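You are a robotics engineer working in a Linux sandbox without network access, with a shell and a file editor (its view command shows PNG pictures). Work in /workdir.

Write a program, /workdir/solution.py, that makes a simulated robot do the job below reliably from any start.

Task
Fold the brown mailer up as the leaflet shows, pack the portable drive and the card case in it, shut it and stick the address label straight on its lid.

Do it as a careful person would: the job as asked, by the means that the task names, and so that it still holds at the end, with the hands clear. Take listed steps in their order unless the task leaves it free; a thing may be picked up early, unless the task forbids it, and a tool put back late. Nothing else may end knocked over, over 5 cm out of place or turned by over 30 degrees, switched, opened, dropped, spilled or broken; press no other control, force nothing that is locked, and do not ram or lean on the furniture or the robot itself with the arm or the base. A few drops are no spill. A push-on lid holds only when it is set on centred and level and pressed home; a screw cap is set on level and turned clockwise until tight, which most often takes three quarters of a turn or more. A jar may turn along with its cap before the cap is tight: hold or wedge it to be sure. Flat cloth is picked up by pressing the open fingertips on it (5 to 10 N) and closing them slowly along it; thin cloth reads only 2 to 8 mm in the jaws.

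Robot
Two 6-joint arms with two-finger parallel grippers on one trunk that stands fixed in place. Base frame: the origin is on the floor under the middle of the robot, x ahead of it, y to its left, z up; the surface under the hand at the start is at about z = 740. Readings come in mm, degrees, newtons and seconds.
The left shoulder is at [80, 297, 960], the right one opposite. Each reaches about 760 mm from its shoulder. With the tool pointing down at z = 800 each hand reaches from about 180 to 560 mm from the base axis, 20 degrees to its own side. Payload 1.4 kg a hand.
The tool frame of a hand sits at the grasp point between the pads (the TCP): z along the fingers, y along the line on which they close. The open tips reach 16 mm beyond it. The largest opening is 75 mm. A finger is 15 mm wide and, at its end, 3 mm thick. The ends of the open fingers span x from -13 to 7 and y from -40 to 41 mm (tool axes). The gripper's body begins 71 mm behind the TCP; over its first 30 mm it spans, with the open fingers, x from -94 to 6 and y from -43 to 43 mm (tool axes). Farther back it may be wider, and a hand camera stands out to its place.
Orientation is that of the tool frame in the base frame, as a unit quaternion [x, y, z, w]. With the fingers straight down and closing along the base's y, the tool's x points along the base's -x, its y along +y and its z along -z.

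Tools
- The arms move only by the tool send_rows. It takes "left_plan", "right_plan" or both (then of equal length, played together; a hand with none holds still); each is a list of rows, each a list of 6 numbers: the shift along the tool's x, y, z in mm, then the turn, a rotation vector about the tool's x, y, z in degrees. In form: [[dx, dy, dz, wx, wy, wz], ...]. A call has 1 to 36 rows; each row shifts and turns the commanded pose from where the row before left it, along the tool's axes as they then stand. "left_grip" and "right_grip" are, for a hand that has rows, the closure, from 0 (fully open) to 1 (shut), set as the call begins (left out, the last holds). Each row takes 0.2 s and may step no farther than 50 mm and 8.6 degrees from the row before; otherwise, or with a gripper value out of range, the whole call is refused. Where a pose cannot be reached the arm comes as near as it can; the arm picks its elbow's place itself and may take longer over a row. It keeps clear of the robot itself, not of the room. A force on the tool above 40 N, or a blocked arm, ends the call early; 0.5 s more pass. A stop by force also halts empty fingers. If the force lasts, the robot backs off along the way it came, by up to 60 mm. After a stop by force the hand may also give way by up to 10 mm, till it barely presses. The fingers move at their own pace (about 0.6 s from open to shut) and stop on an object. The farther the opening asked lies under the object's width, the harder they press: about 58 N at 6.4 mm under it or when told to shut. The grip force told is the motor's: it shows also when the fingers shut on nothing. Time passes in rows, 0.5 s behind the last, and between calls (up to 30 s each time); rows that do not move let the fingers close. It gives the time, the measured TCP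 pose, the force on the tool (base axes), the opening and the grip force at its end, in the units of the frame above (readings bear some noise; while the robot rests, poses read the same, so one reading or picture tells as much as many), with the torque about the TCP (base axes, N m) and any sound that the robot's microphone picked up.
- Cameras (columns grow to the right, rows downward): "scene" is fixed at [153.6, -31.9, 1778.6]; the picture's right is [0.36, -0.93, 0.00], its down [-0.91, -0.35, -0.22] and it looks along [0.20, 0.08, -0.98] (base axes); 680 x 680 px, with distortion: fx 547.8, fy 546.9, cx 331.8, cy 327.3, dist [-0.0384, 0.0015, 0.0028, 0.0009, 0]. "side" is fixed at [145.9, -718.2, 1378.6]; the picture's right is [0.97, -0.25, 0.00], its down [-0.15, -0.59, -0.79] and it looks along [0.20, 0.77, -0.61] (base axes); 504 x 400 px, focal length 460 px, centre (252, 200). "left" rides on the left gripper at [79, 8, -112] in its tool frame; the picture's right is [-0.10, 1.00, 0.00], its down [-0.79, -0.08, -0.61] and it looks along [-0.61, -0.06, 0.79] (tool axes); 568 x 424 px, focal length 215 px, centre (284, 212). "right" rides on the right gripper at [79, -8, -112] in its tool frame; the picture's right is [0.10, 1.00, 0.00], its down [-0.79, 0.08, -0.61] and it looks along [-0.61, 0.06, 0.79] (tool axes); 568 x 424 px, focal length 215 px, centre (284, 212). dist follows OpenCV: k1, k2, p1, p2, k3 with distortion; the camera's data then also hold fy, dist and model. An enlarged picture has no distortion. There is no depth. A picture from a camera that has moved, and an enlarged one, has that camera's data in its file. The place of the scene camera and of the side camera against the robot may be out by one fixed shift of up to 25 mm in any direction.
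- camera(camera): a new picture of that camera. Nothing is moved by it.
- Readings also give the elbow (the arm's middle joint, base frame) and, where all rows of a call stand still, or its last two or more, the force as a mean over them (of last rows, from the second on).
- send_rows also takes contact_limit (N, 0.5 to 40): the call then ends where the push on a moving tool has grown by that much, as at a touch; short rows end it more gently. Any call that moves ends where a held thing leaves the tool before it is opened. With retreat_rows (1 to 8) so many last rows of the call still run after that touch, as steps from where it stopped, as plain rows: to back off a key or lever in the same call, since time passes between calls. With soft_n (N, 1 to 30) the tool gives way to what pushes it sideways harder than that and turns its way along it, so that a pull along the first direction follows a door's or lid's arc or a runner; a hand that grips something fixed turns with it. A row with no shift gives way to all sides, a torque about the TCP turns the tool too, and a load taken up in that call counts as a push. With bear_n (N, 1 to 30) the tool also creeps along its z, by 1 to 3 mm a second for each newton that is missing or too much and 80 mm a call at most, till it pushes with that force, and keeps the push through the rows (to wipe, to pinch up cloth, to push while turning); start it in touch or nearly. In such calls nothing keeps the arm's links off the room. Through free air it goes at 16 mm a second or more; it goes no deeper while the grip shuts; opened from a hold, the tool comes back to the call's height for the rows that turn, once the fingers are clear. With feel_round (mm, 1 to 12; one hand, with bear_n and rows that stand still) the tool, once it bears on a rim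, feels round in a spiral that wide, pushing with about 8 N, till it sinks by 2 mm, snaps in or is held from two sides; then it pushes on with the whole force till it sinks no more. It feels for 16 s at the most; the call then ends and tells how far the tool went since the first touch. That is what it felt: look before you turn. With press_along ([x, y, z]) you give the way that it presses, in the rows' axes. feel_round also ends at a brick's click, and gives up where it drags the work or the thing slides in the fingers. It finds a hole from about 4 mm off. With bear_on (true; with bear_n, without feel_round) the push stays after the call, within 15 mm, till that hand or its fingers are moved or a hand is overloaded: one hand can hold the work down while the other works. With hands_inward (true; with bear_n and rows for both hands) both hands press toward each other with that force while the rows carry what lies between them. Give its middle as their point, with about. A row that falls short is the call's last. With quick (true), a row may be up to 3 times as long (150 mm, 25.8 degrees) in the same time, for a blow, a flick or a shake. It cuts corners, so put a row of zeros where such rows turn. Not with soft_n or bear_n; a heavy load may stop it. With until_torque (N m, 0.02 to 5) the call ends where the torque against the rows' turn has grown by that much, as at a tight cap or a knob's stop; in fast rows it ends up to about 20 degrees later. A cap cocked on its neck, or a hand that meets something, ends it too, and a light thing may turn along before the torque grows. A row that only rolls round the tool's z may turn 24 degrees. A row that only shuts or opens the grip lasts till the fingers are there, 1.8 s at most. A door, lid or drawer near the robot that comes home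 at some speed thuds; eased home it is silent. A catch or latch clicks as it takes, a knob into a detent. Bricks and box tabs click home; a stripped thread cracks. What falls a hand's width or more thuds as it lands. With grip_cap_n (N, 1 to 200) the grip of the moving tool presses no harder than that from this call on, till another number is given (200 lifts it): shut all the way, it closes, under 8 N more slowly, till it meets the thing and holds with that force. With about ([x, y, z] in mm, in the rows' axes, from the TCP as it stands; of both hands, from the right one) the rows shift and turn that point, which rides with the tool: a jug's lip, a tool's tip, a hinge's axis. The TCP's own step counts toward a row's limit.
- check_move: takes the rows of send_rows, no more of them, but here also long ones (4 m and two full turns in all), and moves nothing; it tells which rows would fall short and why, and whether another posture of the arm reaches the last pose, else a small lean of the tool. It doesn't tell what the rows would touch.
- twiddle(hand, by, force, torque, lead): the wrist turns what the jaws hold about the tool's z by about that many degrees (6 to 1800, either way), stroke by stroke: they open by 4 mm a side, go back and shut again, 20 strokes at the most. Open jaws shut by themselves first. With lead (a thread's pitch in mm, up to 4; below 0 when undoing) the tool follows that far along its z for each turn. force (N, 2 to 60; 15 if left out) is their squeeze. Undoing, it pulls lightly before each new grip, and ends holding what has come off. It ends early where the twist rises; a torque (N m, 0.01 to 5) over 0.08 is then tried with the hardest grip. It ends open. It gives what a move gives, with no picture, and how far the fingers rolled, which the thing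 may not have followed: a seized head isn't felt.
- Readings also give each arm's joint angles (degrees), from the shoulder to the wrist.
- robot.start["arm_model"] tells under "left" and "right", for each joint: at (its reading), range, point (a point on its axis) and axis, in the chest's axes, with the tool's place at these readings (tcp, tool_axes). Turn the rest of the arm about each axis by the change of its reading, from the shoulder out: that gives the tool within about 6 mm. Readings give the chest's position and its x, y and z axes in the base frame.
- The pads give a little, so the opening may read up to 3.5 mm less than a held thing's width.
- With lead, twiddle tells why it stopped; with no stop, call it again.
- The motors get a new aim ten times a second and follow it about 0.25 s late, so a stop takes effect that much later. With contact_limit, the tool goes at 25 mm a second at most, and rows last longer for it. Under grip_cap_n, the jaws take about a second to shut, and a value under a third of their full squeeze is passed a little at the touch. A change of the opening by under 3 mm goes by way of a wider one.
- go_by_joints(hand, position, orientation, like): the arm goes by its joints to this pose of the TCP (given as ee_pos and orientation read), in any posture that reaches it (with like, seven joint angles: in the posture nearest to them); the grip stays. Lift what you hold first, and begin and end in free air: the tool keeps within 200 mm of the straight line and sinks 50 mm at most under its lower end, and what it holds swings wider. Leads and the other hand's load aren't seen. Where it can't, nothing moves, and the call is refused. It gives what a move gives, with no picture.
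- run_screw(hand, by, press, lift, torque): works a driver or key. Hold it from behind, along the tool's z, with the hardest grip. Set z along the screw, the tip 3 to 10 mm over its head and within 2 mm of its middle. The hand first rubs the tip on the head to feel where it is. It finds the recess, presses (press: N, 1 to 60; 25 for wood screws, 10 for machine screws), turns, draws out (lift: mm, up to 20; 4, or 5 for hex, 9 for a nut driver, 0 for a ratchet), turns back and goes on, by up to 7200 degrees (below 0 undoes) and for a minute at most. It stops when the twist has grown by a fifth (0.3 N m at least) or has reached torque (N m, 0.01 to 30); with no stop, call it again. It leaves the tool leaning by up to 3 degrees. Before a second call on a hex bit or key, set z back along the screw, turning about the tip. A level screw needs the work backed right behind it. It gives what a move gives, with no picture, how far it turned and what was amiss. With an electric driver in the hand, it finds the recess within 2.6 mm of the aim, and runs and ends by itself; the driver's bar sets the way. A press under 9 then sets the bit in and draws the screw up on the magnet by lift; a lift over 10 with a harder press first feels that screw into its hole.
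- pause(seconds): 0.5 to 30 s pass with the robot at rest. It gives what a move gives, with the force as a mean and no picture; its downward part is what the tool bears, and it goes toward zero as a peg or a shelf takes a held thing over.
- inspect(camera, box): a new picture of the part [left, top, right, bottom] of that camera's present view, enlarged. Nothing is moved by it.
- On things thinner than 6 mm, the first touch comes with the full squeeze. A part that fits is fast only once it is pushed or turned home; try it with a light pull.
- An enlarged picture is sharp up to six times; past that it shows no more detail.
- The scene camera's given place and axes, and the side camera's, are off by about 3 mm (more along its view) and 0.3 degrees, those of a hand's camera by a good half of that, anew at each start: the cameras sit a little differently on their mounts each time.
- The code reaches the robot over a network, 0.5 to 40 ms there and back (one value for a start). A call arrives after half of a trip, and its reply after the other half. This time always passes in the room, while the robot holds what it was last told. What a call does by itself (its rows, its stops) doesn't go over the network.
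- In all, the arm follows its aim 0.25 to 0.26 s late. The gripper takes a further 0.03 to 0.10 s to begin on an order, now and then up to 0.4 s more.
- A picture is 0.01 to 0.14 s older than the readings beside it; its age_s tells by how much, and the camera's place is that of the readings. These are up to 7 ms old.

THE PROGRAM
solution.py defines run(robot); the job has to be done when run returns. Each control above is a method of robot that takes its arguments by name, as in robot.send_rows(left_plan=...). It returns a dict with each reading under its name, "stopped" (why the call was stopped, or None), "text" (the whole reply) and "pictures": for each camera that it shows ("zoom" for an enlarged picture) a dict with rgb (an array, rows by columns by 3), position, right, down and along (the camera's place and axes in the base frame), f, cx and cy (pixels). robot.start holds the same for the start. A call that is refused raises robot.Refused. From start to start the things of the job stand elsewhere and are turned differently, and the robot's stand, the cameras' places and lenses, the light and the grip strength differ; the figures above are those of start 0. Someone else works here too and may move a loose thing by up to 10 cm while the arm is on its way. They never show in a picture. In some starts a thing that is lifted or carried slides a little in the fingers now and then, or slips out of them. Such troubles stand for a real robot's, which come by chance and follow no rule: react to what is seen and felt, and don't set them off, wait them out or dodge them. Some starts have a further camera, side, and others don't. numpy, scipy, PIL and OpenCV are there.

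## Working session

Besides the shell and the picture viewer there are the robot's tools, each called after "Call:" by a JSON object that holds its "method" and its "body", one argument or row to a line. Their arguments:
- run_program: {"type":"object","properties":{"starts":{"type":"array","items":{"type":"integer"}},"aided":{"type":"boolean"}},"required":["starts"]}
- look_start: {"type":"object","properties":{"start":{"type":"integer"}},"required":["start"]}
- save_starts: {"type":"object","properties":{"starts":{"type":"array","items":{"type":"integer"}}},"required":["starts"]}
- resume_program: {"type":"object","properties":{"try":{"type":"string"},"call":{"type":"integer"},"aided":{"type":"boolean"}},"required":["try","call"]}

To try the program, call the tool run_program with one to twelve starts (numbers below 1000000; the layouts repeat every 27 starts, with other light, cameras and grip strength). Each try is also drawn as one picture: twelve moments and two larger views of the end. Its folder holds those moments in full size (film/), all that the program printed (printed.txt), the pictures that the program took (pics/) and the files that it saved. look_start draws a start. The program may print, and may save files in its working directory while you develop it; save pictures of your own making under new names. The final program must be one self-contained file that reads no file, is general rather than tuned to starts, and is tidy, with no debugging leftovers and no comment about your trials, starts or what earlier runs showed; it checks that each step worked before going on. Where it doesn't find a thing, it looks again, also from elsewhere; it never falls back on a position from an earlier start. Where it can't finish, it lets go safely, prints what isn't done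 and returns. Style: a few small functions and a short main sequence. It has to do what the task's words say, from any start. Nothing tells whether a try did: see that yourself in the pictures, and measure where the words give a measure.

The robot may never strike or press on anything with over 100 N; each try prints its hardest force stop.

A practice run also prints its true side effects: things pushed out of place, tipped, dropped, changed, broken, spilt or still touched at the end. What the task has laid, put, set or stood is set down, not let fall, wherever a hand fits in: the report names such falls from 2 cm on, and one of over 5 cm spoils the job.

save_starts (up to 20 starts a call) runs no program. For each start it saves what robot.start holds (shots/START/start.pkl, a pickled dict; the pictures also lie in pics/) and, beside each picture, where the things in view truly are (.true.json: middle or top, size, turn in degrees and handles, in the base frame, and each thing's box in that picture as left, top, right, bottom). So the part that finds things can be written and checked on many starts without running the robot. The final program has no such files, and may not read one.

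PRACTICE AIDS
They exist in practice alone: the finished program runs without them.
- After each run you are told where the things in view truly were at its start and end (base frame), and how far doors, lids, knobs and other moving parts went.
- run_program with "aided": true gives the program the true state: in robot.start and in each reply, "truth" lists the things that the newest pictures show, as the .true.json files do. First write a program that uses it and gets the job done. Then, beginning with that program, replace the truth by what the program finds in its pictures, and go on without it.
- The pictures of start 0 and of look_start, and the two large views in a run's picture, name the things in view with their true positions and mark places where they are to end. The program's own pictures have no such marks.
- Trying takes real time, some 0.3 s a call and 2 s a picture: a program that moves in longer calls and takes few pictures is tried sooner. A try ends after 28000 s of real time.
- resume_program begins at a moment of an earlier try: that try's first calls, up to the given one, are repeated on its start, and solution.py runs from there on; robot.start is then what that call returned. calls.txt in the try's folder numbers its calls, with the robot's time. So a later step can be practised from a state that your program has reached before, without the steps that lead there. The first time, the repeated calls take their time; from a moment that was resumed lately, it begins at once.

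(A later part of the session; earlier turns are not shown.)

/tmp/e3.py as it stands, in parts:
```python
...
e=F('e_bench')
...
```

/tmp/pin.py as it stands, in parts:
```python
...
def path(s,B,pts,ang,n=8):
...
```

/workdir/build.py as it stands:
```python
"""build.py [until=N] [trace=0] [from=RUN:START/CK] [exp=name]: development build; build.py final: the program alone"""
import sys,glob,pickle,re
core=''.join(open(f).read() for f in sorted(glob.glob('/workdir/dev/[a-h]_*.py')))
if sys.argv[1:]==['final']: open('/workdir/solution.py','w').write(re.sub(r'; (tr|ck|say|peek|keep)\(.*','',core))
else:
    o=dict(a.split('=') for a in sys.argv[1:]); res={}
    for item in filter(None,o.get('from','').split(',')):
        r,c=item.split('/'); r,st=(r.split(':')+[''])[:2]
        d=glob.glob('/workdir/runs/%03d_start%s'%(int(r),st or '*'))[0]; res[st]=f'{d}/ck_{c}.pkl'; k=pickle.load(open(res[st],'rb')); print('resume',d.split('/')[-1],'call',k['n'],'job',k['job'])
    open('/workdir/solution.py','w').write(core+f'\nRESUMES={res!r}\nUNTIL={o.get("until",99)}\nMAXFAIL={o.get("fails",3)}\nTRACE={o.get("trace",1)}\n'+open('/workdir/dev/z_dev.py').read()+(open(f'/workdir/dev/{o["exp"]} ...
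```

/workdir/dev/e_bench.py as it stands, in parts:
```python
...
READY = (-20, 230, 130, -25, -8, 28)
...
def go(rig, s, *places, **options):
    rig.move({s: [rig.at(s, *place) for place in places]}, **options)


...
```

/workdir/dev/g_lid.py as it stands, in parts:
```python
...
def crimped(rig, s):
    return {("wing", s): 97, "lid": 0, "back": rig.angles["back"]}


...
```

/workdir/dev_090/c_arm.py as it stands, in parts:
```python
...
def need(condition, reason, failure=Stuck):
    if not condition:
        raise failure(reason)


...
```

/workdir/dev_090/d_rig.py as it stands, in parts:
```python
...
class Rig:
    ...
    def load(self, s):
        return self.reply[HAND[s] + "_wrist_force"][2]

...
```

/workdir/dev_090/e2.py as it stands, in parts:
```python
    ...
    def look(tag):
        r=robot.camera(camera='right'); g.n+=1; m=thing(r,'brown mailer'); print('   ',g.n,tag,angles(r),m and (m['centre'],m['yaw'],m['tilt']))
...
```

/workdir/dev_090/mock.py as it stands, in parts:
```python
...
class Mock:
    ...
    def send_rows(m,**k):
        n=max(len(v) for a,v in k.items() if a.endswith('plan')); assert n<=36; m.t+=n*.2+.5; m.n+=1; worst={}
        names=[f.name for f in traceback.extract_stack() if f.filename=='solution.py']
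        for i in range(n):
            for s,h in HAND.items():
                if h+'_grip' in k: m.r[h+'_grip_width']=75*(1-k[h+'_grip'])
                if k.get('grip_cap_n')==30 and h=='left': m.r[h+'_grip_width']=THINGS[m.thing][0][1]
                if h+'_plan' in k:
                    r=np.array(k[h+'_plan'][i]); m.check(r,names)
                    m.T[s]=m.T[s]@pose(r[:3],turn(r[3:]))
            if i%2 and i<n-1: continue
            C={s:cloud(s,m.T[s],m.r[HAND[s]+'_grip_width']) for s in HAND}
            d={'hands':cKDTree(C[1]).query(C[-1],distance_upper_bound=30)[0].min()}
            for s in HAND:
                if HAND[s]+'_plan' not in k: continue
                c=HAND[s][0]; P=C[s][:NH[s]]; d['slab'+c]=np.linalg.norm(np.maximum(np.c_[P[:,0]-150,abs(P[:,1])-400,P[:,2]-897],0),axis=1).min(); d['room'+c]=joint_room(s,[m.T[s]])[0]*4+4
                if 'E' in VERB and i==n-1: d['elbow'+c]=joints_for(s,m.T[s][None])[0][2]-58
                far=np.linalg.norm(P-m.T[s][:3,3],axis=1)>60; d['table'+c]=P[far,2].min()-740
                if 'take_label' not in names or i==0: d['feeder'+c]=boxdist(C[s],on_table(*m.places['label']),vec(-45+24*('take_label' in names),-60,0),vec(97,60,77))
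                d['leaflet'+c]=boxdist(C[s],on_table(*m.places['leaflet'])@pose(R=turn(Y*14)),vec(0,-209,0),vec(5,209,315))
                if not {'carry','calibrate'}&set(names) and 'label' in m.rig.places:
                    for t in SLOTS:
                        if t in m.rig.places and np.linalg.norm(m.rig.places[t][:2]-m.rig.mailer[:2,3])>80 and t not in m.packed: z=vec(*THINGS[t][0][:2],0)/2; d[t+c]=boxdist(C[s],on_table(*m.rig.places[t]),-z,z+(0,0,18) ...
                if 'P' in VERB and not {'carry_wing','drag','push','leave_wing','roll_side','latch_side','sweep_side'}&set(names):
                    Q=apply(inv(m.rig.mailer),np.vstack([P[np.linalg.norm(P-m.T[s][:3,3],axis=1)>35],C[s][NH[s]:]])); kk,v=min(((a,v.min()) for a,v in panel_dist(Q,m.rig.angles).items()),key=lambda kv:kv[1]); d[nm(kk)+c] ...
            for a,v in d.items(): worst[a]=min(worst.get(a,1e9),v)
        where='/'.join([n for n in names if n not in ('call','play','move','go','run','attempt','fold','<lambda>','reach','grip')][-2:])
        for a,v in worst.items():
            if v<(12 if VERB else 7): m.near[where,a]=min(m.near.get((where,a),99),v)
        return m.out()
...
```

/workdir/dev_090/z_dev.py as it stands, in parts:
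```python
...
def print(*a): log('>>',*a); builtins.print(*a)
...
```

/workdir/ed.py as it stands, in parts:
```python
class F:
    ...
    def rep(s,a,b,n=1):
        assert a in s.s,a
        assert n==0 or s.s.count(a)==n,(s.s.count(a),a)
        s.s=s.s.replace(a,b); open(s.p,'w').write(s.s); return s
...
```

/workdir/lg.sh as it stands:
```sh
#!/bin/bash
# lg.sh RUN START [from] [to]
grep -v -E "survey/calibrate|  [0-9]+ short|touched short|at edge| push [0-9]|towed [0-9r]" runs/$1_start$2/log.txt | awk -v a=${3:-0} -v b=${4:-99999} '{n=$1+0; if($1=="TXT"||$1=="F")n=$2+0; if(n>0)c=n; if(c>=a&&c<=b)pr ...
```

```bash
cd /workdir && cp -r dev dev_092 && cat > /tmp/e.py <<'E'
from ed import F
f=F('g_lid')
f.rep("need(gap < 8 and","need(gap < 3 and")
f.rep("""LID_END = 244.6
""","""LID_END = 244.6
WING_LOOKOUT = (-20, 180, 200, 20, -15, 5)
""")
f.rep("""        rig.look([s, "scene"], crimped(rig, s), {("wing", s): 10}, crease=("wing", s))
""","""        go(rig, s, WING_LOOKOUT, grip=1)
        rig.look([s, "scene"], crimped(rig, s), {("wing", s): 10}, crease=("wing", s))
        go(rig, s, READY)
""")
f=F('e_bench')
f.rep('"lid": min(370, far - 238)','"lid": min(370, far - 219)')
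E
cat ed.py; python3 -c "import sys; sys.path.insert(0,'.'); exec(open('/tmp/e.py').read())"; python3 build.py trace=0 fails=12; python3 dev/mock.py 24 7 23 6 | cut -c1-700; python3 - <<'E'
import pickle
d=pickle.load(open('/workdir/leaf.pkl','rb')); print(d if not hasattr(d,'items') else {k:tuple(round(float(x)) for x in v[:2]) for k,v in d.items()})
E
```

```text
class F:
    def __init__(s,n): s.p='/workdir/dev/'+n+'.py'; s.s=open(s.p).read()
    def rep(s,a,b,n=1):
        assert a in s.s,a
        assert n==0 or s.s.count(a)==n,(s.s.count(a),a)
        s.s=s.s.replace(a,b); open(s.p,'w').write(s.s); return s
    def span(s,a,b,new):
        i=s.s.index(a); j=s.s.index(b,i+1) if b else len(s.s); s.s=s.s[:i]+new+s.s[j:]; open(s.p,'w').write(s.s); return s
start 24: 1030 s, 549 calls, 165 pics ['c 560,280 c23', 'd 570,210 c22'] [[292, -100, 0], [399, -25, 0]]
start 7: 1053 s, 578 calls, 171 pics ['c 560,343 c23', 'd 570,273 c22'] [[283, -57, 0], [390, -25, 0], [390, 49, 0], [390, -25, 0]]
    stick_label/take_label: feederr 5
start 23: 1055 s, 578 calls, 171 pics ['c 560,286 c23', 'd 570,216 c20'] [[379, -85, 0], [408, -25, 0], [400, 41, 0], [408, -25, 0]]
    stick_label/take_label: feederr 6
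start 6: 1055 s, 578 calls, 171 pics ['c 560,339 c25', 'd 570,269 c22'] [[310, -51, 0], [408, -25, 0], [400, 80, 0], [408, -25, 0]]
    stick_label/take_label: feederr 6
{0: (1, 600), 1: (1, 690), 2: (1, 730), 3: (1, 712), 4: (1, 660), 5: (1, 628), 6: (1, 602), 7: (1, 580), 8: (1, 734), 9: (1, 722), 10: (1, 714), 11: (1, 694), 12: (1, 734), 13: (1, 666), 14: (1, 776), 15: (1, 664), 16: (1, 686), 17: (1, 656), 18: (1, 614), 19: (1, 662), 20: (1, 786), 21: (1, 728), 22: (1, 616), 23: (1, 672), 24: (0, 582), 25: (0, 624), 26: (1, 620)}
```

```bash
cd /workdir && sed -i 's/if v<(12 if VERB else 7)/if v<(30 if "L" in VERB and "leaflet" in a else 12 if VERB else 7)/' dev/mock.py && V=L python3 dev/mock.py 24 7 | tr ';' '\n' | grep -i "leaflet\|start\|lid\|flap\|wing\|load\|stop" | cut -c1-200; for s in 213 196; do ./lg.sh 092 $s | grep -n "box .* err" | tail -22 | cut -c1-150; done
```

```text
start 24: 1030 s, 549 calls, 165 pics ['c 560,280 c23', 'd 570,210 c22'] [[292, -100, 0], [399, -25, 0]]
    tuck_lid/back_stop: leafletr 16
 tuck_lid/let_up: leafletr 16
 shut/tuck_lid: leafletr 16
 stick_label/lay_label: leafletr 22
start 7: 1053 s, 578 calls, 171 pics ['c 560,343 c23', 'd 570,273 c22'] [[283, -57, 0], [390, -25, 0], [390, 49, 0], [390, -25, 0]]
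 tuck_lid/back_stop: leafletr 7
 tuck_lid/let_up: leafletr 7
 shut/tuck_lid: leafletr 8
 stick_label/lay_label: leafletr 15
 see/step_aside: leafletr 23
85:702 look close_sides q0.93 box 372 -26 -3 err 0 0 0 tL=84(seen 73) tR=80(seen 69) feL=90(seen 83) oL=90 iL=95(seen 100) feR=90(seen 84) beR=90(seen
97:753 look pack q0.94 box 373 -26 -3 err -0 0 0 tR=80(seen 68) feR=90(seen 84) beR=90(seen 84) beL=90 tL=84(seen 72) iL=95(seen 100) front=84 back=84
101:764 look bend_flap/bring q0.93 box 340 -26 -2 err -0 -1 -0 tR=80(seen 68) tL=84(seen 72) feL=90(seen 82) feR=90(seen 85) beR=90(seen 85) iL=95(see
102:775 look pin_load/hold_down q0.94 box 340 -26 -2 err -0 -1 -0 feR=90(seen 85) tR=80(seen 68) beR=90(seen 85) iL=95(seen 100) feL=90(seen 82) tL=84
106:790 look fold_lid q0.94 box 333 -18 3 err -0 -0 -0 tL=84(seen 71) tR=80(seen 68) iL=95(seen 100) feL=90(seen 82) feR=90(seen 84) 
107:800 look pin_load/hold_down q0.95 box 333 -19 3 err -0 -1 -0 feR=90(seen 84) tR=80(seen 68) beR=90(seen 85) iL=95(seen 100) feL=90(seen 82) tL=84(
109:804 swung  box 333 -19 3 err 1 -1 -0 wL=100 lid=-10 
110:813 look fold_lid/crimp_wing q0.96 box 333 -21 3 err -0 -2 -0 feR=90(seen 85) tR=80(seen 68) beR=90(seen 85) iL=95(seen 100) feL=90(seen 81) tL=84
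111:820 look fold_lid q0.91 box 333 -19 3 err -0 -0 -0 tL=84(seen 70) tR=80(seen 68) iL=95(seen 100) feR=90(seen 84) feL=90(seen 82) 
112:830 look pin_load/hold_down q0.88 box 333 -19 3 err -0 -0 -0 iL=95(seen 100) feL=90(seen 83) tL=84(seen 70) feR=90(seen 84) tR=80(seen 68) 
114:834 swung  box 333 -19 3 err 1 -1 -0 wR=11 back=91 lid=13 
115:843 look fold_lid/crimp_wing q0.79 box 333 -19 2 err 1 -1 0 iL=96(seen 100) feL=90(seen 83) tL=83(seen 70) lid=2(seen -3) feR=90(seen 84) 
116:850 look fold_lid q0.88 box 333 -19 2 err 1 -1 0 tR=79(seen 68) tL=83(seen 70) feR=90(seen 85) iL=96(seen 100) feL=90(seen 82) 
117:859 look pin_load/hold_down q0.86 box 333 -19 2 err 1 -1 0 iL=96(seen 100) feL=90(seen 82) tL=83(seen 70) feR=90(seen 84) 
119:863 swung  box 333 -19 2 err 1 -1 0 wR=104 
120:872 look fold_lid/crimp_wing q0.86 box 333 -19 3 err 1 -1 1 iL=96(seen 100) feL=90(seen 83) tL=83(seen 70) lid=-2 feR=90(seen 84) 
121:879 look fold_lid q0.88 box 333 -19 2 err 1 -1 0 wL=101(seen 105) tR=78(seen 69) tL=83(seen 71) wR=101 feR=90(seen 84) iL=96(seen 100) feL=90(seen
123:888 look tuck_lid/back_stop q0.93 box 333 -19 3 err 1 -1 1 beR=90(seen 83) tR=78(seen 69) feR=90(seen 84) iL=96(seen 100) 
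135:911 look shut q0.89 box 340 -17 1 err 1 -0 1 tL=83(seen 71) tR=78(seen 69) feL=90(seen 83) iL=96(seen 100) feR=90(seen 84) wL=101(seen 91) wR=101(
137:931 look shut q0.91 box 340 -18 1 err 1 0 1 tR=78(seen 69) tL=83(seen 71) feR=90(seen 84) feL=90(seen 83) iL=96(seen 100) wR=101(seen 91) beR=90(s
140:938 look stick_label/bring q0.86 box 494 -23 12 err 0 0 -0 tL=83(seen 71) tR=78(seen 68) feR=90(seen 84) oR=90(seen 95) wL=101(seen 91) feL=90(see
145:994 look press_label q0.88 box 496 -25 12 err 1 -0 1 tL=83(seen 71) wL=101(seen 91) feL=90(seen 82) lid=91(seen 87) tR=78(seen 68) feR=90(seen 85)
72:690 look pin_floor/hold_down q0.95 box 382 -16 -4 err -0 -3 0 iR=97(seen 102) feR=90(seen 85) tR=83(seen 69) 
79:740 look close_sides q0.96 box 382 -14 -2 err -1 -4 -0 tL=86(seen 70) tR=82(seen 69) feL=90(seen 83) oL=90 iL=93(seen 99) feR=90(seen 85) iR=97(see
83:751 look pack/bring q0.95 box 372 -22 -1 err -1 -3 -0 tL=86(seen 70) tR=82(seen 69) feL=90(seen 83) iL=93(seen 99) feR=90(seen 85) iR=97(seen 103) 
89:765 stuck  box 372 -22 -1 err -1 -3 -0  
92:778 look pack/inside_box q0.94 box 372 -22 -1 err -1 -3 -0 tR=82(seen 69) feR=90(seen 85) iR=97(seen 103) tL=86(seen 70) feL=90(seen 83) iL=93(seen
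104:833 look pack q0.95 box 372 -23 -1 err -1 -4 -0 tR=82(seen 69) feR=90(seen 85) iR=97(seen 103) tL=86(seen 70) feL=90(seen 83) iL=93(seen 99) 
108:844 look bend_flap/bring q0.94 box 350 -21 -0 err -0 -3 -0 tL=86(seen 70) tR=82(seen 68) feL=90(seen 83) iL=93(seen 99) feR=90(seen 85) iR=97(seen
109:854 look pin_load/hold_down q0.92 box 349 -22 -0 err -1 -4 -0 iR=97(seen 103) feR=90(seen 85) tR=82(seen 68) iL=93(seen 99) feL=90(seen 82) tL=86(
111:869 look fold_lid q0.93 box 351 -22 -1 err -1 -3 0 tR=82(seen 68) tL=86(seen 69) feL=90(seen 83) feR=90(seen 85) iR=97(seen 103) iL=93(seen 99) 
112:879 look pin_load/hold_down q0.93 box 351 -22 -1 err -1 -3 0 feR=90(seen 85) iR=97(seen 103) oR=90(seen 94) tR=82(seen 68) iL=93(seen 99) feL=90(s
114:883 swung  box 351 -22 -1 err -1 -3 0 wL=102 
115:892 look fold_lid/crimp_wing q0.93 box 352 -22 -1 err -0 -3 0 feR=90(seen 85) iR=97(seen 103) oR=90(seen 94) tR=82(seen 68) iL=93(seen 99) feL=90(
116:899 look fold_lid q0.93 box 351 -22 -1 err -1 -3 0 tL=86(seen 69) tR=82(seen 68) feL=90(seen 83) feR=90(seen 85) iL=93(seen 99) iR=97(seen 103) 
117:910 look pin_load/hold_down q0.91 box 352 -22 -1 err -0 -3 0 iL=93(seen 99) feL=90(seen 83) tL=86(seen 70) iR=97(seen 103) feR=90(seen 85) 
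119:914 swung  box 352 -22 -1 err -0 -3 0 wR=104 back=90 lid=3 
120:923 look fold_lid/crimp_wing q0.89 box 352 -22 -1 err 0 -3 0 iL=93(seen 99) feL=90(seen 83) tL=86(seen 70) lid=-2(seen 3) iR=98(seen 103) feR=90(s
121:930 look fold_lid q0.91 box 352 -22 -1 err -0 -3 0 tR=82(seen 68) tL=86(seen 70) wR=101 oR=90(seen 93) feL=90(seen 83) feR=90(seen 85) iR=98(seen 
123:942 look tuck_lid/back_stop q0.92 box 352 -23 -1 err -0 -4 0 iR=98(seen 104) tR=82(seen 68) feR=90(seen 85) iL=93(seen 99) 
135:965 look shut q0.89 box 354 -24 -3 err -1 -5 -0 tL=86(seen 70) tR=81(seen 69) feL=90(seen 82) oL=90(seen 97) iL=94(seen 99) iR=98(seen 104) wL=101
137:986 look shut q0.93 box 355 -25 -3 err 0 -4 -0 tR=81(seen 69) tL=86(seen 70) feL=90(seen 83) feR=90(seen 85) iR=98(seen 104) iL=94(seen 99) wR=101
140:993 look stick_label/bring q0.90 box 492 -22 12 err -0 -3 -0 tL=86(seen 70) tR=81(seen 68) feR=90(seen 85) iL=94(seen 99) wL=101(seen 91) oR=90(se
145:1050 look press_label q0.89 box 494 -23 12 err -1 -3 -0 tL=86(seen 70) iL=94(seen 99) wL=101(seen 91) feL=90(seen 84) lid=91 flap=88 tR=81(seen 68
```

```bash
cd /workdir && sed -i 's/min(370, far - 219)/min(370, far - 230)/' dev/e_bench.py && python3 build.py trace=0 fails=12 && ./mk.sh 260 && python3 build.py final && python3 -m pyflakes solution.py 2>&1 | head; wc -l solution.py; grep -n "; [a-z]*(" solution.py | head
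```

```text
start 0: 1075 ['d 570,345 c25', 'c 560,275 c22', 'c 560,275 c22'] [[307, -25, 0], [408, 40, 0], [400, 170, 0], [408, 40, 0]]
start 1: 1041 ['d 570,370 c19'] [[385, -30, 0], [408, -25, 0], [400, 78, 0], [408, -25, 0]]
start 2: 1044 ['d 570,413 c25'] [[385, 31, 0], [408, 47, 0], [400, 180, 0], [408, 47, 0]]
    put_in/carry: slabl 6; 
start 3: 1051 ['d 570,276 c25', 'c 560,206 c22'] [[385, -100, 0], [408, -25, 0], [400, 33, 0], [408, -25, 0]]
start 4: 1054 ['c 560,338 c25', 'd 570,268 c22'] [[367, -42, 0], [408, -24, 0], [400, 110, 0], [408, -24, 0]]
    blank1@0.1: leaflet 0; blank1@0.2: leaflet 1; blank1@0.3: leaflet 3; blank1@0.4: leaflet 6; 
start 5: 1060 ['c 560,292 c23', 'd 570,222 c22'] [[328, -100, 0], [408, -25, 0], [400, 21, 0], [408, -25, 0]]
start 6: 1055 ['c 560,339 c25', 'd 570,269 c22'] [[310, -51, 0], [408, -25, 0], [400, 80, 0], [408, -25, 0]]
start 7: 1053 ['c 560,343 c23', 'd 570,273 c22'] [[283, -57, 0], [390, -25, 0], [390, 49, 0], [390, -25, 0]]
start 8: 1058 ['c 560,342 c25', 'd 570,272 c22'] [[385, -48, 0], [408, -25, 0], [400, 33, 0], [408, -25, 0]]
start 9: 1046 ['d 570,408 c25'] [[385, 26, 0], [408, 30, 0], [400, 160, 0], [408, 30, 0]]
start 10: 1052 ['c 560,338 c25', 'd 560,278 c12'] [[385, -25, 0], [408, -25, 0], [400, 57, 0], [408, -25, 0]]
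start 11: 1022 ['d 570,342 c25', 'c 560,272 c22'] [[385, -48, 0], [408, -25, 0]]
    blank1@0.1: leaflet 1; blank1@0.2: leaflet 5; 
start 12: 1026 ['c 560,307 c23', 'd 570,237 c22'] [[388, -93, 0], [408, -25, 0]]
start 13: 1055 ['d 570,288 c25', 'c 560,218 c22'] [[376, -100, 0], [408, -25, 0], [400, 12, 0], [408, -25, 0]]
start 14: 1023 ['c 560,307 c20', 'd 610,237 c22'] [[427, -93, 0], [408, -25, 0]]
start 15: 1035 ['d 570,345 c25', 'c 560,275 c22'] [[408, -25, 0], [400, 77, 0], [408, -25, 0]]
start 16: 1059 ['d 590,399 c20', 'c 560,329 c22'] [[385, -3, 0], [408, 54, 0], [400, 184, 0], [408, 54, 0]]
start 17: 1055 ['c 560,304 c23', 'd 570,234 c22'] [[367, -96, 0], [408, -25, 0], [400, 22, 0], [408, -25, 0]]
    blank1@0.1: leaflet 0; blank1@0.2: leaflet 0; blank1@0.3: leaflet 2; blank1@0.4: leaflet 5; 
start 18: 1059 ['d 570,339 c25', 'c 560,269 c22'] [[328, -51, 0], [408, 34, 0], [400, 164, 0], [408, 34, 0]]
    blank1@0.1: feeder 3; 
start 19: 1053 ['d 570,337 c25', 'c 560,267 c22'] [[370, -33, 0], [408, -8, 0], [400, 122, 0], [408, -8, 0]]
start 20: 1042 ['d 560,418 c13'] [[433, -25, 0], [408, -25, 0], [400, 70, 0], [408, -25, 0]]
start 21: 1046 ['d 670,327 c24'] [[385, -63, 0], [408, -25, 0], [400, 74, 0], [408, -25, 0]]
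    put_in/carry: slabl 6; 
start 22: 1035 ['c 560,316 c23', 'd 570,246 c22', 'd 570,246 c22'] [[322, -84, 0], [408, -25, 0]]
    blank1@0.4: leaflet 6; blank1@0.5: leaflet 6; blank1@0.6: leaflet 6; blank1@0.7: leaflet 6; 
start 23: 1055 ['c 560,286 c23', 'd 570,216 c20'] [[379, -85, 0], [408, -25, 0], [400, 41, 0], [408, -25, 0]]
start 24: 1030 ['c 560,280 c23', 'd 570,210 c22'] [[292, -100, 0], [399, -25, 0]]
start 25: 1057 ['c 560,301 c23', 'd 570,231 c22'] [[331, -99, 0], [408, -25, 0], [400, 0, 0], [408, -25, 0]]
start 26: 1062 ['c 560,310 c23', 'd 570,240 c22'] [[325, -90, 0], [408, -25, 0], [400, 48, 0], [408, -25, 0]]
python3.13: No module named pyflakes
1770 solution.py
```

```bash
cd /workdir && cp solution.py final_093.py && cp -r dev dev_093 && python3 -c "import ast;ast.parse(open('solution.py').read())" && grep -nE "\b(say|tr|peek|keep|ck)\(" solution.py
```

```text
(no output)
```

Call:
{"method": "run_program", "body": {
  "starts": [240,223,239,222,217,219,220,224,227,230,233,236]
}}

```text
start 240: the program ran to its end; ended at 1536 s after 952 calls; force stops 0; side effects: none; picture: runs/093_start240/film.png
truly, at the start (base frame, mm): brown mailer middle [224.0, -161.0, 741.0], turned -90.0 degrees; portable drive middle [224.0, 128.0, 749.0], turned -130.0 degrees; brown mailer inside top [228.0, -161.0, 743.0], turned -90.0 degrees; card case middle [488.0, 110.0, 748.0], turned 178.0 degrees; address label middle [342.0, -538.0, 815.0], turned -62.0 degrees; brown mailer left wall top middle [223.0, 4.0, 741.0], turned to 0.0 degrees (shut 90.0, open 0.0); brown mailer left inner wall middle [223.0, 38.0, 741.0], turned to 0.0 degrees (shut 90.0, open 0.0); brown mailer left outer wall middle [223.0, -31.0, 741.0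], turned to 0.0 degrees (shut 90.0, open 0.0); brown mailer left back ear middle [315.0, -38.0, 741.0], turned to 0.0 degrees (shut 90.0, open 0.0); brown mailer right wall top middle [225.0, -326.0, 741.0], turned to 0.0 degrees (shut 90.0, open 0.0); brown mailer right inner wall middle [225.0, -360.0, 741.0], turned to 0.0 degrees (shut 90.0, open 0.0); brown mailer right outer wall middle [225.0, -291.0, 741.0], turned to 0.0 degrees (shut 90.0, open 0.0); brown mailer right back ear middle [317.0, -283.0, 741.0], turned to 0.0 degrees (shut 90.0, open 0.0); brown mailer left front ear middle [132.0, -39.0, 741.0], turned to -0.0 degrees (shut 90.0, open 0.0); brown mailer left lid wing middle [409.0, -49.0, 741.0], turned to 0.0 degrees (shut 90.0, open 0.0); brown mailer right front ear middle [133.0, -284.0, 741.0], turned to -0.0 degrees (shut 90.0, open 0.0)
truly, at the end (base frame, mm): brown mailer middle [494.0, -24.0, 741.0], turned -79.0 degrees; portable drive middle [505.0, -47.0, 752.0], turned 10.0 degrees; brown mailer inside top [498.0, -23.0, 743.0], turned -79.0 degrees; card case middle [490.0, 13.0, 751.0], turned -168.0 degrees; address label middle [500.0, -45.0, 804.0], turned -79.0 degrees; brown mailer left wall top middle [476.0, 70.0, 805.0], turned to 87.7 degrees (shut 90.0, open 0.0); brown mailer right wall top middle [512.0, -117.0, 805.0], turned to 83.6 degrees (shut 90.0, open 0.0); brown mailer right front ear middle [476.0, -124.0, 774.0], turned to 89.5 degrees (shut 90.0, open 0.0); leaflet middle [638.0, -179.0, 889.0], turned -91.0 degrees; brown mailer left outer wall middle [475.0, 73.0, 773.0], turned to 89.6 degrees (shut 90.0, open 0.0); brown mailer right outer wall middle [513.0, -120.0, 773.0], turned to 89.6 degrees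 (shut 90.0, open 0.0); brown mailer left back ear middle [508.0, 76.0, 771.0], turned to 89.6 degrees (shut 90.0, open 0.0); brown mailer right inner wall middle [511.0, -113.0, 774.0], turned to 95.7 degrees (shut 90.0, open 0.0); brown mailer left inner wall middle [476.0, 66.0, 774.0], turned to 91.7 degrees (shut 90.0, open 0.0); brown mailer right lid wing middle [510.0, -104.0, 779.0], turned to 101.4 degrees (shut 90.0, open 0.0); brown mailer left lid wing middle [478.0, 58.0, 779.0], turned to 100.3 degrees (shut 90.0, open 0.0)
truly, parts that move: brown mailer left wall top turns from 90 (shut) to 0 (open) degrees: 0 at the start, -5 to 90.5 on the way, 87.7 at the end; brown mailer left inner wall turns from 90 (shut) to 0 (open) degrees: 0 at the start, -0.1 to 135.9 on the way, 91.7 at the end; brown mailer left outer wall turns from 90 (shut) to 0 (open) degrees: 0 at the start, -0.1 to 90.4 on the way, 89.6 at the end; brown mailer left back ear turns from 90 (shut) to 0 (open) degrees: 0 at the start, -13.8 to 133.2 on the way, 89.6 at the end; brown mailer right wall top turns from 90 (shut) to 0 (open) degrees: 0 at the start, -1.4 to 86.6 on the way, 83.6 at the end; brown mailer right inner wall turns from 90 (shut) to 0 (open) degrees: 0 at the start, 0 to 126.6 on the way, 95.7 at the end; brown mailer right outer wall turns from 90 (shut) to 0 (open) degrees: 0 at the start, -0.1 to 90.6 on the way, 89.6 at the end; brown mailer right back ear turns from 90 (shut) to 0 (open) degrees: 0 at the start, -13.8 to 134.8 on the way, 89.6 at the end

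start 223: the program ran to its end; ended at 1611 s after 1009 calls; force stops 0; side effects: none; picture: runs/093_start223/film.png
truly, at the start (base frame, mm): brown mailer middle [273.0, -30.0, 741.0], turned -56.0 degrees; portable drive middle [301.0, 253.0, 749.0], turned -35.0 degrees; brown mailer inside top [277.0, -28.0, 743.0], turned -56.0 degrees; card case middle [461.0, 330.0, 748.0], turned -52.0 degrees; address label middle [419.0, -412.0, 815.0], turned -104.0 degrees; brown mailer right outer wall middle [345.0, -138.0, 741.0], turned to 0.0 degrees (shut 90.0, open 0.0); brown mailer right wall top middle [364.0, -167.0, 741.0], turned to 0.0 degrees (shut 90.0, open 0.0); brown mailer right front ear middle [265.0, -183.0, 741.0], turned to -0.0 degrees (shut 90.0, open 0.0); brown mailer right back ear middle [417.0, -81.0, 741.0], turned to 0.0 degrees (shut 90.0, open 0.0); brown mailer right inner wall middle [383.0, -196.0, 741.0], turned to 0.0 degrees (shut 90.0, open 0.0); brown mailer front wall middle [196.0, -81.0, 741.0], turned to 0.0 degrees (shut 90.0, open 0.0); brown mailer back wall middle [351.0, 22.0, 741.0], turned to -0.0 degrees (shut 90.0, open 0.0); brown mailer left back ear middle [282.0, 123.0, 741.0], turned to 0.0 degrees (shut 90.0, open 0.0); brown mailer right lid wing middle [489.0, -19.0, 741.0], turned to 0.0 degrees (shut 90.0, open 0.0); brown mailer left outer wall middle [201.0, 79.0, 741.0], turned to 0.0 degrees (shut 90.0, open 0.0); brown mailer left wall top middle [182.0, 108.0, 741.0], turned to 0.0 degrees (shut 90.0, open 0.0)
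truly, at the end (base frame, mm): brown mailer middle [495.0, -23.0, 741.0], turned -78.0 degrees; portable drive middle [506.0, -48.0, 752.0], turned 12.0 degrees; brown mailer inside top [499.0, -22.0, 743.0], turned -78.0 degrees; card case middle [491.0, 11.0, 751.0], turned 11.0 degrees; address label middle [499.0, -46.0, 804.0], turned -80.0 degrees; brown mailer right wall top middle [514.0, -117.0, 805.0], turned to 86.8 degrees (shut 90.0, open 0.0); brown mailer left wall top middle [476.0, 70.0, 805.0], turned to 88.0 degrees (shut 90.0, open 0.0); brown mailer right front ear middle [477.0, -124.0, 774.0], turned to 89.5 degrees (shut 90.0, open 0.0); brown mailer right outer wall middle [514.0, -120.0, 773.0], turned to 89.6 degrees (shut 90.0, open 0.0); brown mailer left outer wall middle [475.0, 73.0, 773.0], turned to 89.6 degrees (shut 90.0, open 0.0); brown mailer left back ear middle [508.0, 77.0, 771.0], turned to 89.6 degrees (shut 90.0, open 0.0); brown mailer right inner wall middle [513.0, -113.0, 774.0], turned to 92.6 degrees (shut 90.0, open 0.0); brown mailer left inner wall middle [476.0, 66.0, 774.0], turned to 91.4 degrees (shut 90.0, open 0.0); brown mailer right lid wing middle [511.0, -104.0, 779.0], turned to 101.0 degrees (shut 90.0, open 0.0); brown mailer left lid wing middle [478.0, 57.0, 779.0], turned to 102.4 degrees (shut 90.0, open 0.0); brown mailer left front ear middle [439.0, 62.0, 774.0], turned to 89.5 degrees (shut 90.0, open 0.0)
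truly, parts that move: brown mailer right outer wall turns from 90 (shut) to 0 (open) degrees: 0 at the start, -1.4 to 90.5 on the way, 89.6 at the end; brown mailer right wall top turns from 90 (shut) to 0 (open) degrees: 0 at the start, -4.8 to 89.6 on the way, 86.8 at the end; brown mailer right front ear turns from 90 (shut) to 0 (open) degrees: -0 at the start, -26 to 140.8 on the way, 89.5 at the end; brown mailer right back ear turns from 90 (shut) to 0 (open) degrees: 0 at the start, -12.7 to 132.8 on the way, 89.6 at the end; brown mailer right inner wall turns from 90 (shut) to 0 (open) degrees: 0 at the start, 0 to 123.8 on the way, 92.6 at the end; brown mailer front wall turns from 90 (shut) to 0 (open) degrees: 0 at the start, 0 to 145.7 on the way, 84.4 at the end; brown mailer back wall turns from 90 (shut) to 0 (open) degrees: -0 at the start, -0.1 to 95 on the way, 91.2 at the end; brown mailer left back ear turns from 90 (shut) to 0 (open) degrees: 0 at the start, -12.1 to 136.3 on the way, 89.6 at the end

start 239: the program ran to its end; ended at 1467 s after 928 calls; force stops 0; side effects: none; picture: runs/093_start239/film.png
truly, at the start (base frame, mm): brown mailer middle [363.0, -161.0, 741.0], turned -87.0 degrees; portable drive middle [282.0, 264.0, 749.0], turned 84.0 degrees; brown mailer inside top [367.0, -160.0, 743.0], turned -87.0 degrees; card case middle [442.0, 268.0, 748.0], turned -168.0 degrees; address label middle [477.0, -413.0, 815.0], turned -85.0 degrees; brown mailer right front ear middle [278.0, -287.0, 741.0], turned to -0.0 degrees (shut 90.0, open 0.0); brown mailer right outer wall middle [369.0, -290.0, 741.0], turned to 0.0 degrees (shut 90.0, open 0.0); brown mailer front wall middle [271.0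, -165.0, 741.0], turned to 0.0 degrees (shut 90.0, open 0.0); brown mailer right wall top middle [371.0, -325.0, 741.0], turned to 0.0 degrees (shut 90.0, open 0.0); brown mailer right inner wall middle [373.0, -360.0, 741.0], turned to 0.0 degrees (shut 90.0, open 0.0); brown mailer right back ear middle [461.0, -279.0, 741.0], turned to 0.0 degrees (shut 90.0, open 0.0); brown mailer left inner wall middle [354.0, 38.0, 741.0], turned to 0.0 degrees (shut 90.0, open 0.0); brown mailer back wall middle [457.0, -156.0, 741.0], turned to -0.0 degrees (shut 90.0, open 0.0); brown mailer left front ear middle [266.0, -43.0, 741.0], turned to -0.0 degrees (shut 90.0, open 0.0); brown mailer left wall top middle [356.0, 4.0, 741.0], turned to 0.0 degrees (shut 90.0, open 0.0); brown mailer left outer wall middle [357.0, -31.0, 741.0], turned to 0.0 degrees (shut 90.0, open 0.0)
truly, at the end (base frame, mm): brown mailer middle [490.0, -25.0, 741.0], turned -79.0 degrees; card case middle [487.0, 10.0, 751.0], turned -169.0 degrees; address label middle [497.0, -45.0, 804.0], turned -80.0 degrees; brown mailer right wall top middle [508.0, -118.0, 805.0], turned to 78.0 degrees (shut 90.0, open 0.0); brown mailer left wall top middle [472.0, 69.0, 805.0], turned to 86.0 degrees (shut 90.0, open 0.0); brown mailer right front ear middle [472.0, -125.0, 774.0], turned to 89.5 degrees (shut 90.0, open 0.0); brown mailer right outer wall middle [509.0, -122.0, 773.0], turned to 89.7 degrees (shut 90.0, open 0.0); brown mailer left outer wall middle [471.0, 72.0, 773.0], turned to 89.6 degrees (shut 90.0, open 0.0); brown mailer left back ear middle [505.0, 75.0, 771.0], turned to 89.6 degrees (shut 90.0, open 0.0); brown mailer right inner wall middle [507.0, -115.0, 775.0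], turned to 101.2 degrees (shut 90.0, open 0.0); brown mailer left inner wall middle [473.0, 65.0, 774.0], turned to 93.3 degrees (shut 90.0, open 0.0); label feeder middle [515.0, -410.0, 777.0], turned -85.0 degrees; brown mailer right lid wing middle [506.0, -106.0, 779.0], turned to 100.3 degrees (shut 90.0, open 0.0); brown mailer left lid wing middle [475.0, 56.0, 779.0], turned to 100.8 degrees (shut 90.0, open 0.0); brown mailer left front ear middle [435.0, 61.0, 774.0], turned to 89.5 degrees (shut 90.0, open 0.0); brown mailer right back ear middle [541.0, -112.0, 771.0], turned to 89.6 degrees (shut 90.0, open 0.0)
truly, parts that move: brown mailer right front ear turns from 90 (shut) to 0 (open) degrees: -0 at the start, -15.6 to 136.9 on the way, 89.5 at the end; brown mailer right outer wall turns from 90 (shut) to 0 (open) degrees: 0 at the start, -4.9 to 90.6 on the way, 89.7 at the end; brown mailer front wall turns from 90 (shut) to 0 (open) degrees: 0 at the start, 0 to 142.1 on the way, 84.3 at the end; brown mailer right wall top turns from 90 (shut) to 0 (open) degrees: 0 at the start, -0.2 to 80.2 on the way, 78 at the end; brown mailer right inner wall turns from 90 (shut) to 0 (open) degrees: 0 at the start, 0 to 127.7 on the way, 101.2 at the end; brown mailer right back ear turns from 90 (shut) to 0 (open) degrees: 0 at the start, -24.1 to 138.3 on the way, 89.6 at the end; brown mailer left inner wall turns from 90 (shut) to 0 (open) degrees: 0 at the start, -0.1 to 134.5 on the way, 93.3 at the end; brown mailer back wall turns from 90 (shut) to 0 (open) degrees: -0 at the start, -0.1 to 101.2 on the way, 91.2 at the end

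start 222: the program ran to its end; ended at 1666 s after 1100 calls; force stops 0; side effects: none; picture: runs/093_start222/film.png
truly, at the start (base frame, mm): brown mailer middle [291.0, -68.0, 741.0], turned -83.0 degrees; portable drive middle [287.0, 225.0, 749.0], turned 56.0 degrees; brown mailer inside top [295.0, -67.0, 743.0], turned -83.0 degrees; card case middle [484.0, 177.0, 748.0], turned -31.0 degrees; address label middle [428.0, -402.0, 815.0], turned -70.0 degrees; brown mailer right wall top middle [311.0, -232.0, 741.0], turned to 0.0 degrees (shut 90.0, open 0.0); brown mailer right outer wall middle [307.0, -197.0, 741.0], turned to 0.0 degrees (shut 90.0, open 0.0); brown mailer left wall top middle [271.0, 96.0, 741.0], turned to 0.0 degrees (shut 90.0, open 0.0); brown mailer left outer wall middle [275.0, 61.0, 741.0], turned to 0.0 degrees (shut 90.0, open 0.0); brown mailer right inner wall middle [316.0, -266.0, 741.0], turned to 0.0 degrees (shut 90.0, open 0.0); brown mailer left back ear middle [367.0, 65.0, 741.0], turned to 0.0 degrees (shut 90.0, open 0.0); brown mailer left inner wall middle [267.0, 130.0, 741.0], turned to 0.0 degrees (shut 90.0, open 0.0); brown mailer right back ear middle [397.0, -178.0, 741.0], turned to 0.0 degrees (shut 90.0, open 0.0); brown mailer right front ear middle [215.0, -201.0, 741.0], turned to -0.0 degrees (shut 90.0, open 0.0); brown mailer left front ear middle [185.0, 42.0, 741.0], turned to -0.0 degrees (shut 90.0, open 0.0); brown mailer left lid wing middle [462.0, 64.0, 741.0], turned to 0.0 degrees (shut 90.0, open 0.0)
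truly, at the end (base frame, mm): brown mailer middle [491.0, -27.0, 741.0], turned -79.0 degrees; portable drive middle [505.0, -54.0, 752.0], turned 12.0 degrees; brown mailer inside top [495.0, -27.0, 743.0], turned -79.0 degrees; card case middle [489.0, 4.0, 751.0], turned 11.0 degrees; address label middle [496.0, -45.0, 804.0], turned -79.0 degrees; label feeder middle [464.0, -389.0, 777.0], turned -70.0 degrees; brown mailer right wall top middle [510.0, -121.0, 805.0], turned to 79.9 degrees (shut 90.0, open 0.0); brown mailer left wall top middle [473.0, 66.0, 805.0], turned to 86.6 degrees (shut 90.0, open 0.0); brown mailer right front ear middle [473.0, -128.0, 774.0], turned to 89.5 degrees (shut 90.0, open 0.0); brown mailer right outer wall middle [510.0, -124.0, 773.0], turned to 89.6 degrees (shut 90.0, open 0.0); brown mailer left outer wall middle [472.0, 69.0, 773.0], turned to 89.6 degrees (shut 90.0, open 0.0); brown mailer right inner wall middle [509.0, -117.0, 775.0], turned to 99.3 degrees (shut 90.0, open 0.0); brown mailer left back ear middle [505.0, 72.0, 771.0], turned to 89.6 degrees (shut 90.0, open 0.0); brown mailer left inner wall middle [473.0, 62.0, 774.0], turned to 92.7 degrees (shut 90.0, open 0.0); brown mailer right lid wing middle [508.0, -108.0, 779.0], turned to 100.7 degrees (shut 90.0, open 0.0); brown mailer left lid wing middle [475.0, 54.0, 779.0], turned to 101.1 degrees (shut 90.0, open 0.0)
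truly, parts that move: brown mailer right wall top turns from 90 (shut) to 0 (open) degrees: 0 at the start, -2.6 to 82.1 on the way, 79.9 at the end; brown mailer right outer wall turns from 90 (shut) to 0 (open) degrees: 0 at the start, -0.2 to 92.4 on the way, 89.6 at the end; brown mailer left wall top turns from 90 (shut) to 0 (open) degrees: 0 at the start, -5 to 87.9 on the way, 86.6 at the end; brown mailer left outer wall turns from 90 (shut) to 0 (open) degrees: 0 at the start, 0 to 90.4 on the way, 89.6 at the end; brown mailer right inner wall turns from 90 (shut) to 0 (open) degrees: 0 at the start, 0 to 121.6 on the way, 99.3 at the end; brown mailer left back ear turns from 90 (shut) to 0 (open) degrees: 0 at the start, -12.7 to 133.7 on the way, 89.6 at the end; brown mailer left inner wall turns from 90 (shut) to 0 (open) degrees: 0 at the start, -0.1 to 137.5 on the way, 92.7 at the end; brown mailer right back ear turns from 90 (shut) to 0 (open) degrees: 0 at the start, -12.7 to 135.6 on the way, 89.6 at the end

start 217: the program ran to its end; ended at 1419 s after 908 calls; force stops 0; side effects: none; picture: runs/093_start217/film.png
truly, at the start (base frame, mm): brown mailer middle [344.0, -11.0, 741.0], turned -120.0 degrees; portable drive middle [437.0, 258.0, 749.0], turned 163.0 degrees; brown mailer inside top [347.0, -13.0, 743.0], turned -120.0 degrees; card case middle [556.0, 289.0, 748.0], turned 151.0 degrees; address label middle [480.0, -385.0, 815.0], turned -72.0 degrees; brown mailer right outer wall middle [278.0, -123.0, 741.0], turned to 0.0 degrees (shut 90.0, open 0.0); brown mailer right wall top middle [261.0, -153.0, 741.0], turned to 0.0 degrees (shut 90.0, open 0.0); brown mailer right back ear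 middle [361.0, -163.0, 741.0], turned to 0.0 degrees (shut 90.0, open 0.0); brown mailer right inner wall middle [243.0, -183.0, 741.0], turned to 0.0 degrees (shut 90.0, open 0.0); brown mailer right front ear middle [203.0, -70.0, 741.0], turned to -0.0 degrees (shut 90.0, open 0.0); brown mailer back wall middle [424.0, -58.0, 741.0], turned to -0.0 degrees (shut 90.0, open 0.0); brown mailer left front ear middle [326.0, 141.0, 741.0], turned to -0.0 degrees (shut 90.0, open 0.0); brown mailer right lid wing middle [448.0, -200.0, 741.0], turned to 0.0 degrees (shut 90.0, open 0.0); brown mailer front wall middle [264.0, 36.0, 741.0], turned to 0.0 degrees (shut 90.0, open 0.0); brown mailer lid middle [503.0, -104.0, 741.0], turned to -0.0 degrees (shut 90.0, open 0.0); brown mailer left outer wall middle [409.0, 102.0, 741.0], turned to 0.0 degrees (shut 90.0, open 0.0)
truly, at the end (base frame, mm): brown mailer middle [492.0, -29.0, 741.0], turned -79.0 degrees; portable drive middle [508.0, -52.0, 752.0], turned -167.0 degrees; brown mailer inside top [496.0, -28.0, 743.0], turned -79.0 degrees; card case middle [492.0, 6.0, 751.0], turned -169.0 degrees; address label middle [495.0, -47.0, 804.0], turned -80.0 degrees; label feeder middle [516.0, -374.0, 777.0], turned -72.0 degrees; brown mailer right wall top middle [511.0, -122.0, 805.0], turned to 78.5 degrees (shut 90.0, open 0.0); brown mailer right front ear middle [475.0, -130.0, 774.0], turned to 89.5 degrees (shut 90.0, open 0.0); brown mailer left wall top middle [473.0, 64.0, 805.0], turned to 83.0 degrees (shut 90.0, open 0.0); brown mailer right outer wall middle [512.0, -125.0, 773.0], turned to 89.7 degrees (shut 90.0, open 0.0); brown mailer right inner wall middle [510.0, -119.0, 775.0],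 turned to 100.7 degrees (shut 90.0, open 0.0); brown mailer left outer wall middle [473.0, 68.0, 773.0], turned to 89.6 degrees (shut 90.0, open 0.0); brown mailer right lid wing middle [509.0, -110.0, 779.0], turned to 100.6 degrees (shut 90.0, open 0.0); brown mailer left back ear middle [506.0, 71.0, 771.0], turned to 89.6 degrees (shut 90.0, open 0.0); brown mailer left inner wall middle [474.0, 61.0, 774.0], turned to 96.3 degrees (shut 90.0, open 0.0); brown mailer left lid wing middle [476.0, 52.0, 779.0], turned to 101.0 degrees (shut 90.0, open 0.0)
truly, parts that move: brown mailer right outer wall turns from 90 (shut) to 0 (open) degrees: 0 at the start, -2.4 to 91.6 on the way, 89.7 at the end; brown mailer right wall top turns from 90 (shut) to 0 (open) degrees: 0 at the start, -0.2 to 80.2 on the way, 78.5 at the end; brown mailer right back ear turns from 90 (shut) to 0 (open) degrees: 0 at the start, -14.7 to 137.8 on the way, 89.6 at the end; brown mailer right inner wall turns from 90 (shut) to 0 (open) degrees: 0 at the start, 0 to 119.5 on the way, 100.7 at the end; brown mailer right front ear turns from 90 (shut) to 0 (open) degrees: -0 at the start, -20 to 137.5 on the way, 89.5 at the end; brown mailer back wall turns from 90 (shut) to 0 (open) degrees: -0 at the start, -0.2 to 101.3 on the way, 91.2 at the end; brown mailer left front ear turns from 90 (shut) to 0 (open) degrees: -0 at the start, -20 to 137.2 on the way, 89.5 at the end; brown mailer right lid wing turns from 90 (shut) to 0 (open) degrees: 0 at the start, 0 to 170 on the way, 100.6 at the end

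start 219: the program ran to its end; ended at 1551 s after 1006 calls; force stops 0; side effects: none; picture: runs/093_start219/film.png
truly, at the start (base frame, mm): brown mailer middle [403.0, -113.0, 741.0], turned -104.0 degrees; portable drive middle [542.0, 182.0, 749.0], turned 175.0 degrees; brown mailer inside top [407.0, -114.0, 743.0], turned -104.0 degrees; card case middle [433.0, 234.0, 748.0], turned 1.0 degrees; address label middle [520.0, -426.0, 815.0], turned -100.0 degrees; brown mailer right outer wall middle [372.0, -239.0, 741.0], turned to 0.0 degrees (shut 90.0, open 0.0); brown mailer right wall top middle [364.0, -273.0, 741.0], turned to 0.0 degrees (shut 90.0, open 0.0); brown mailer right inner wall middle [356.0, -307.0, 741.0], turned to 0.0 degrees (shut 90.0, open 0.0); brown mailer right back ear middle [463.0, -254.0, 741.0], turned to 0.0 degrees (shut 90.0, open 0.0); brown mailer right front ear middle [285.0, -211.0, 741.0], turned to -0.0 degrees (shut 90.0, open 0.0); brown mailer back wall middle [493.0, -135.0, 741.0], turned to -0.0 degrees (shut 90.0, open 0.0); brown mailer front wall middle [313.0, -91.0, 741.0], turned to 0.0 degrees (shut 90.0, open 0.0); brown mailer right lid wing middle [557.0, -264.0, 741.0], turned to 0.0 degrees (shut 90.0, open 0.0); label feeder middle [557.0, -433.0, 777.0], turned -100.0 degrees; brown mailer lid middle [582.0, -156.0, 741.0], turned to -0.0 degrees (shut 90.0, open 0.0); brown mailer left outer wall middle [433.0, 13.0, 741.0], turned to 0.0 degrees (shut 90.0, open 0.0)
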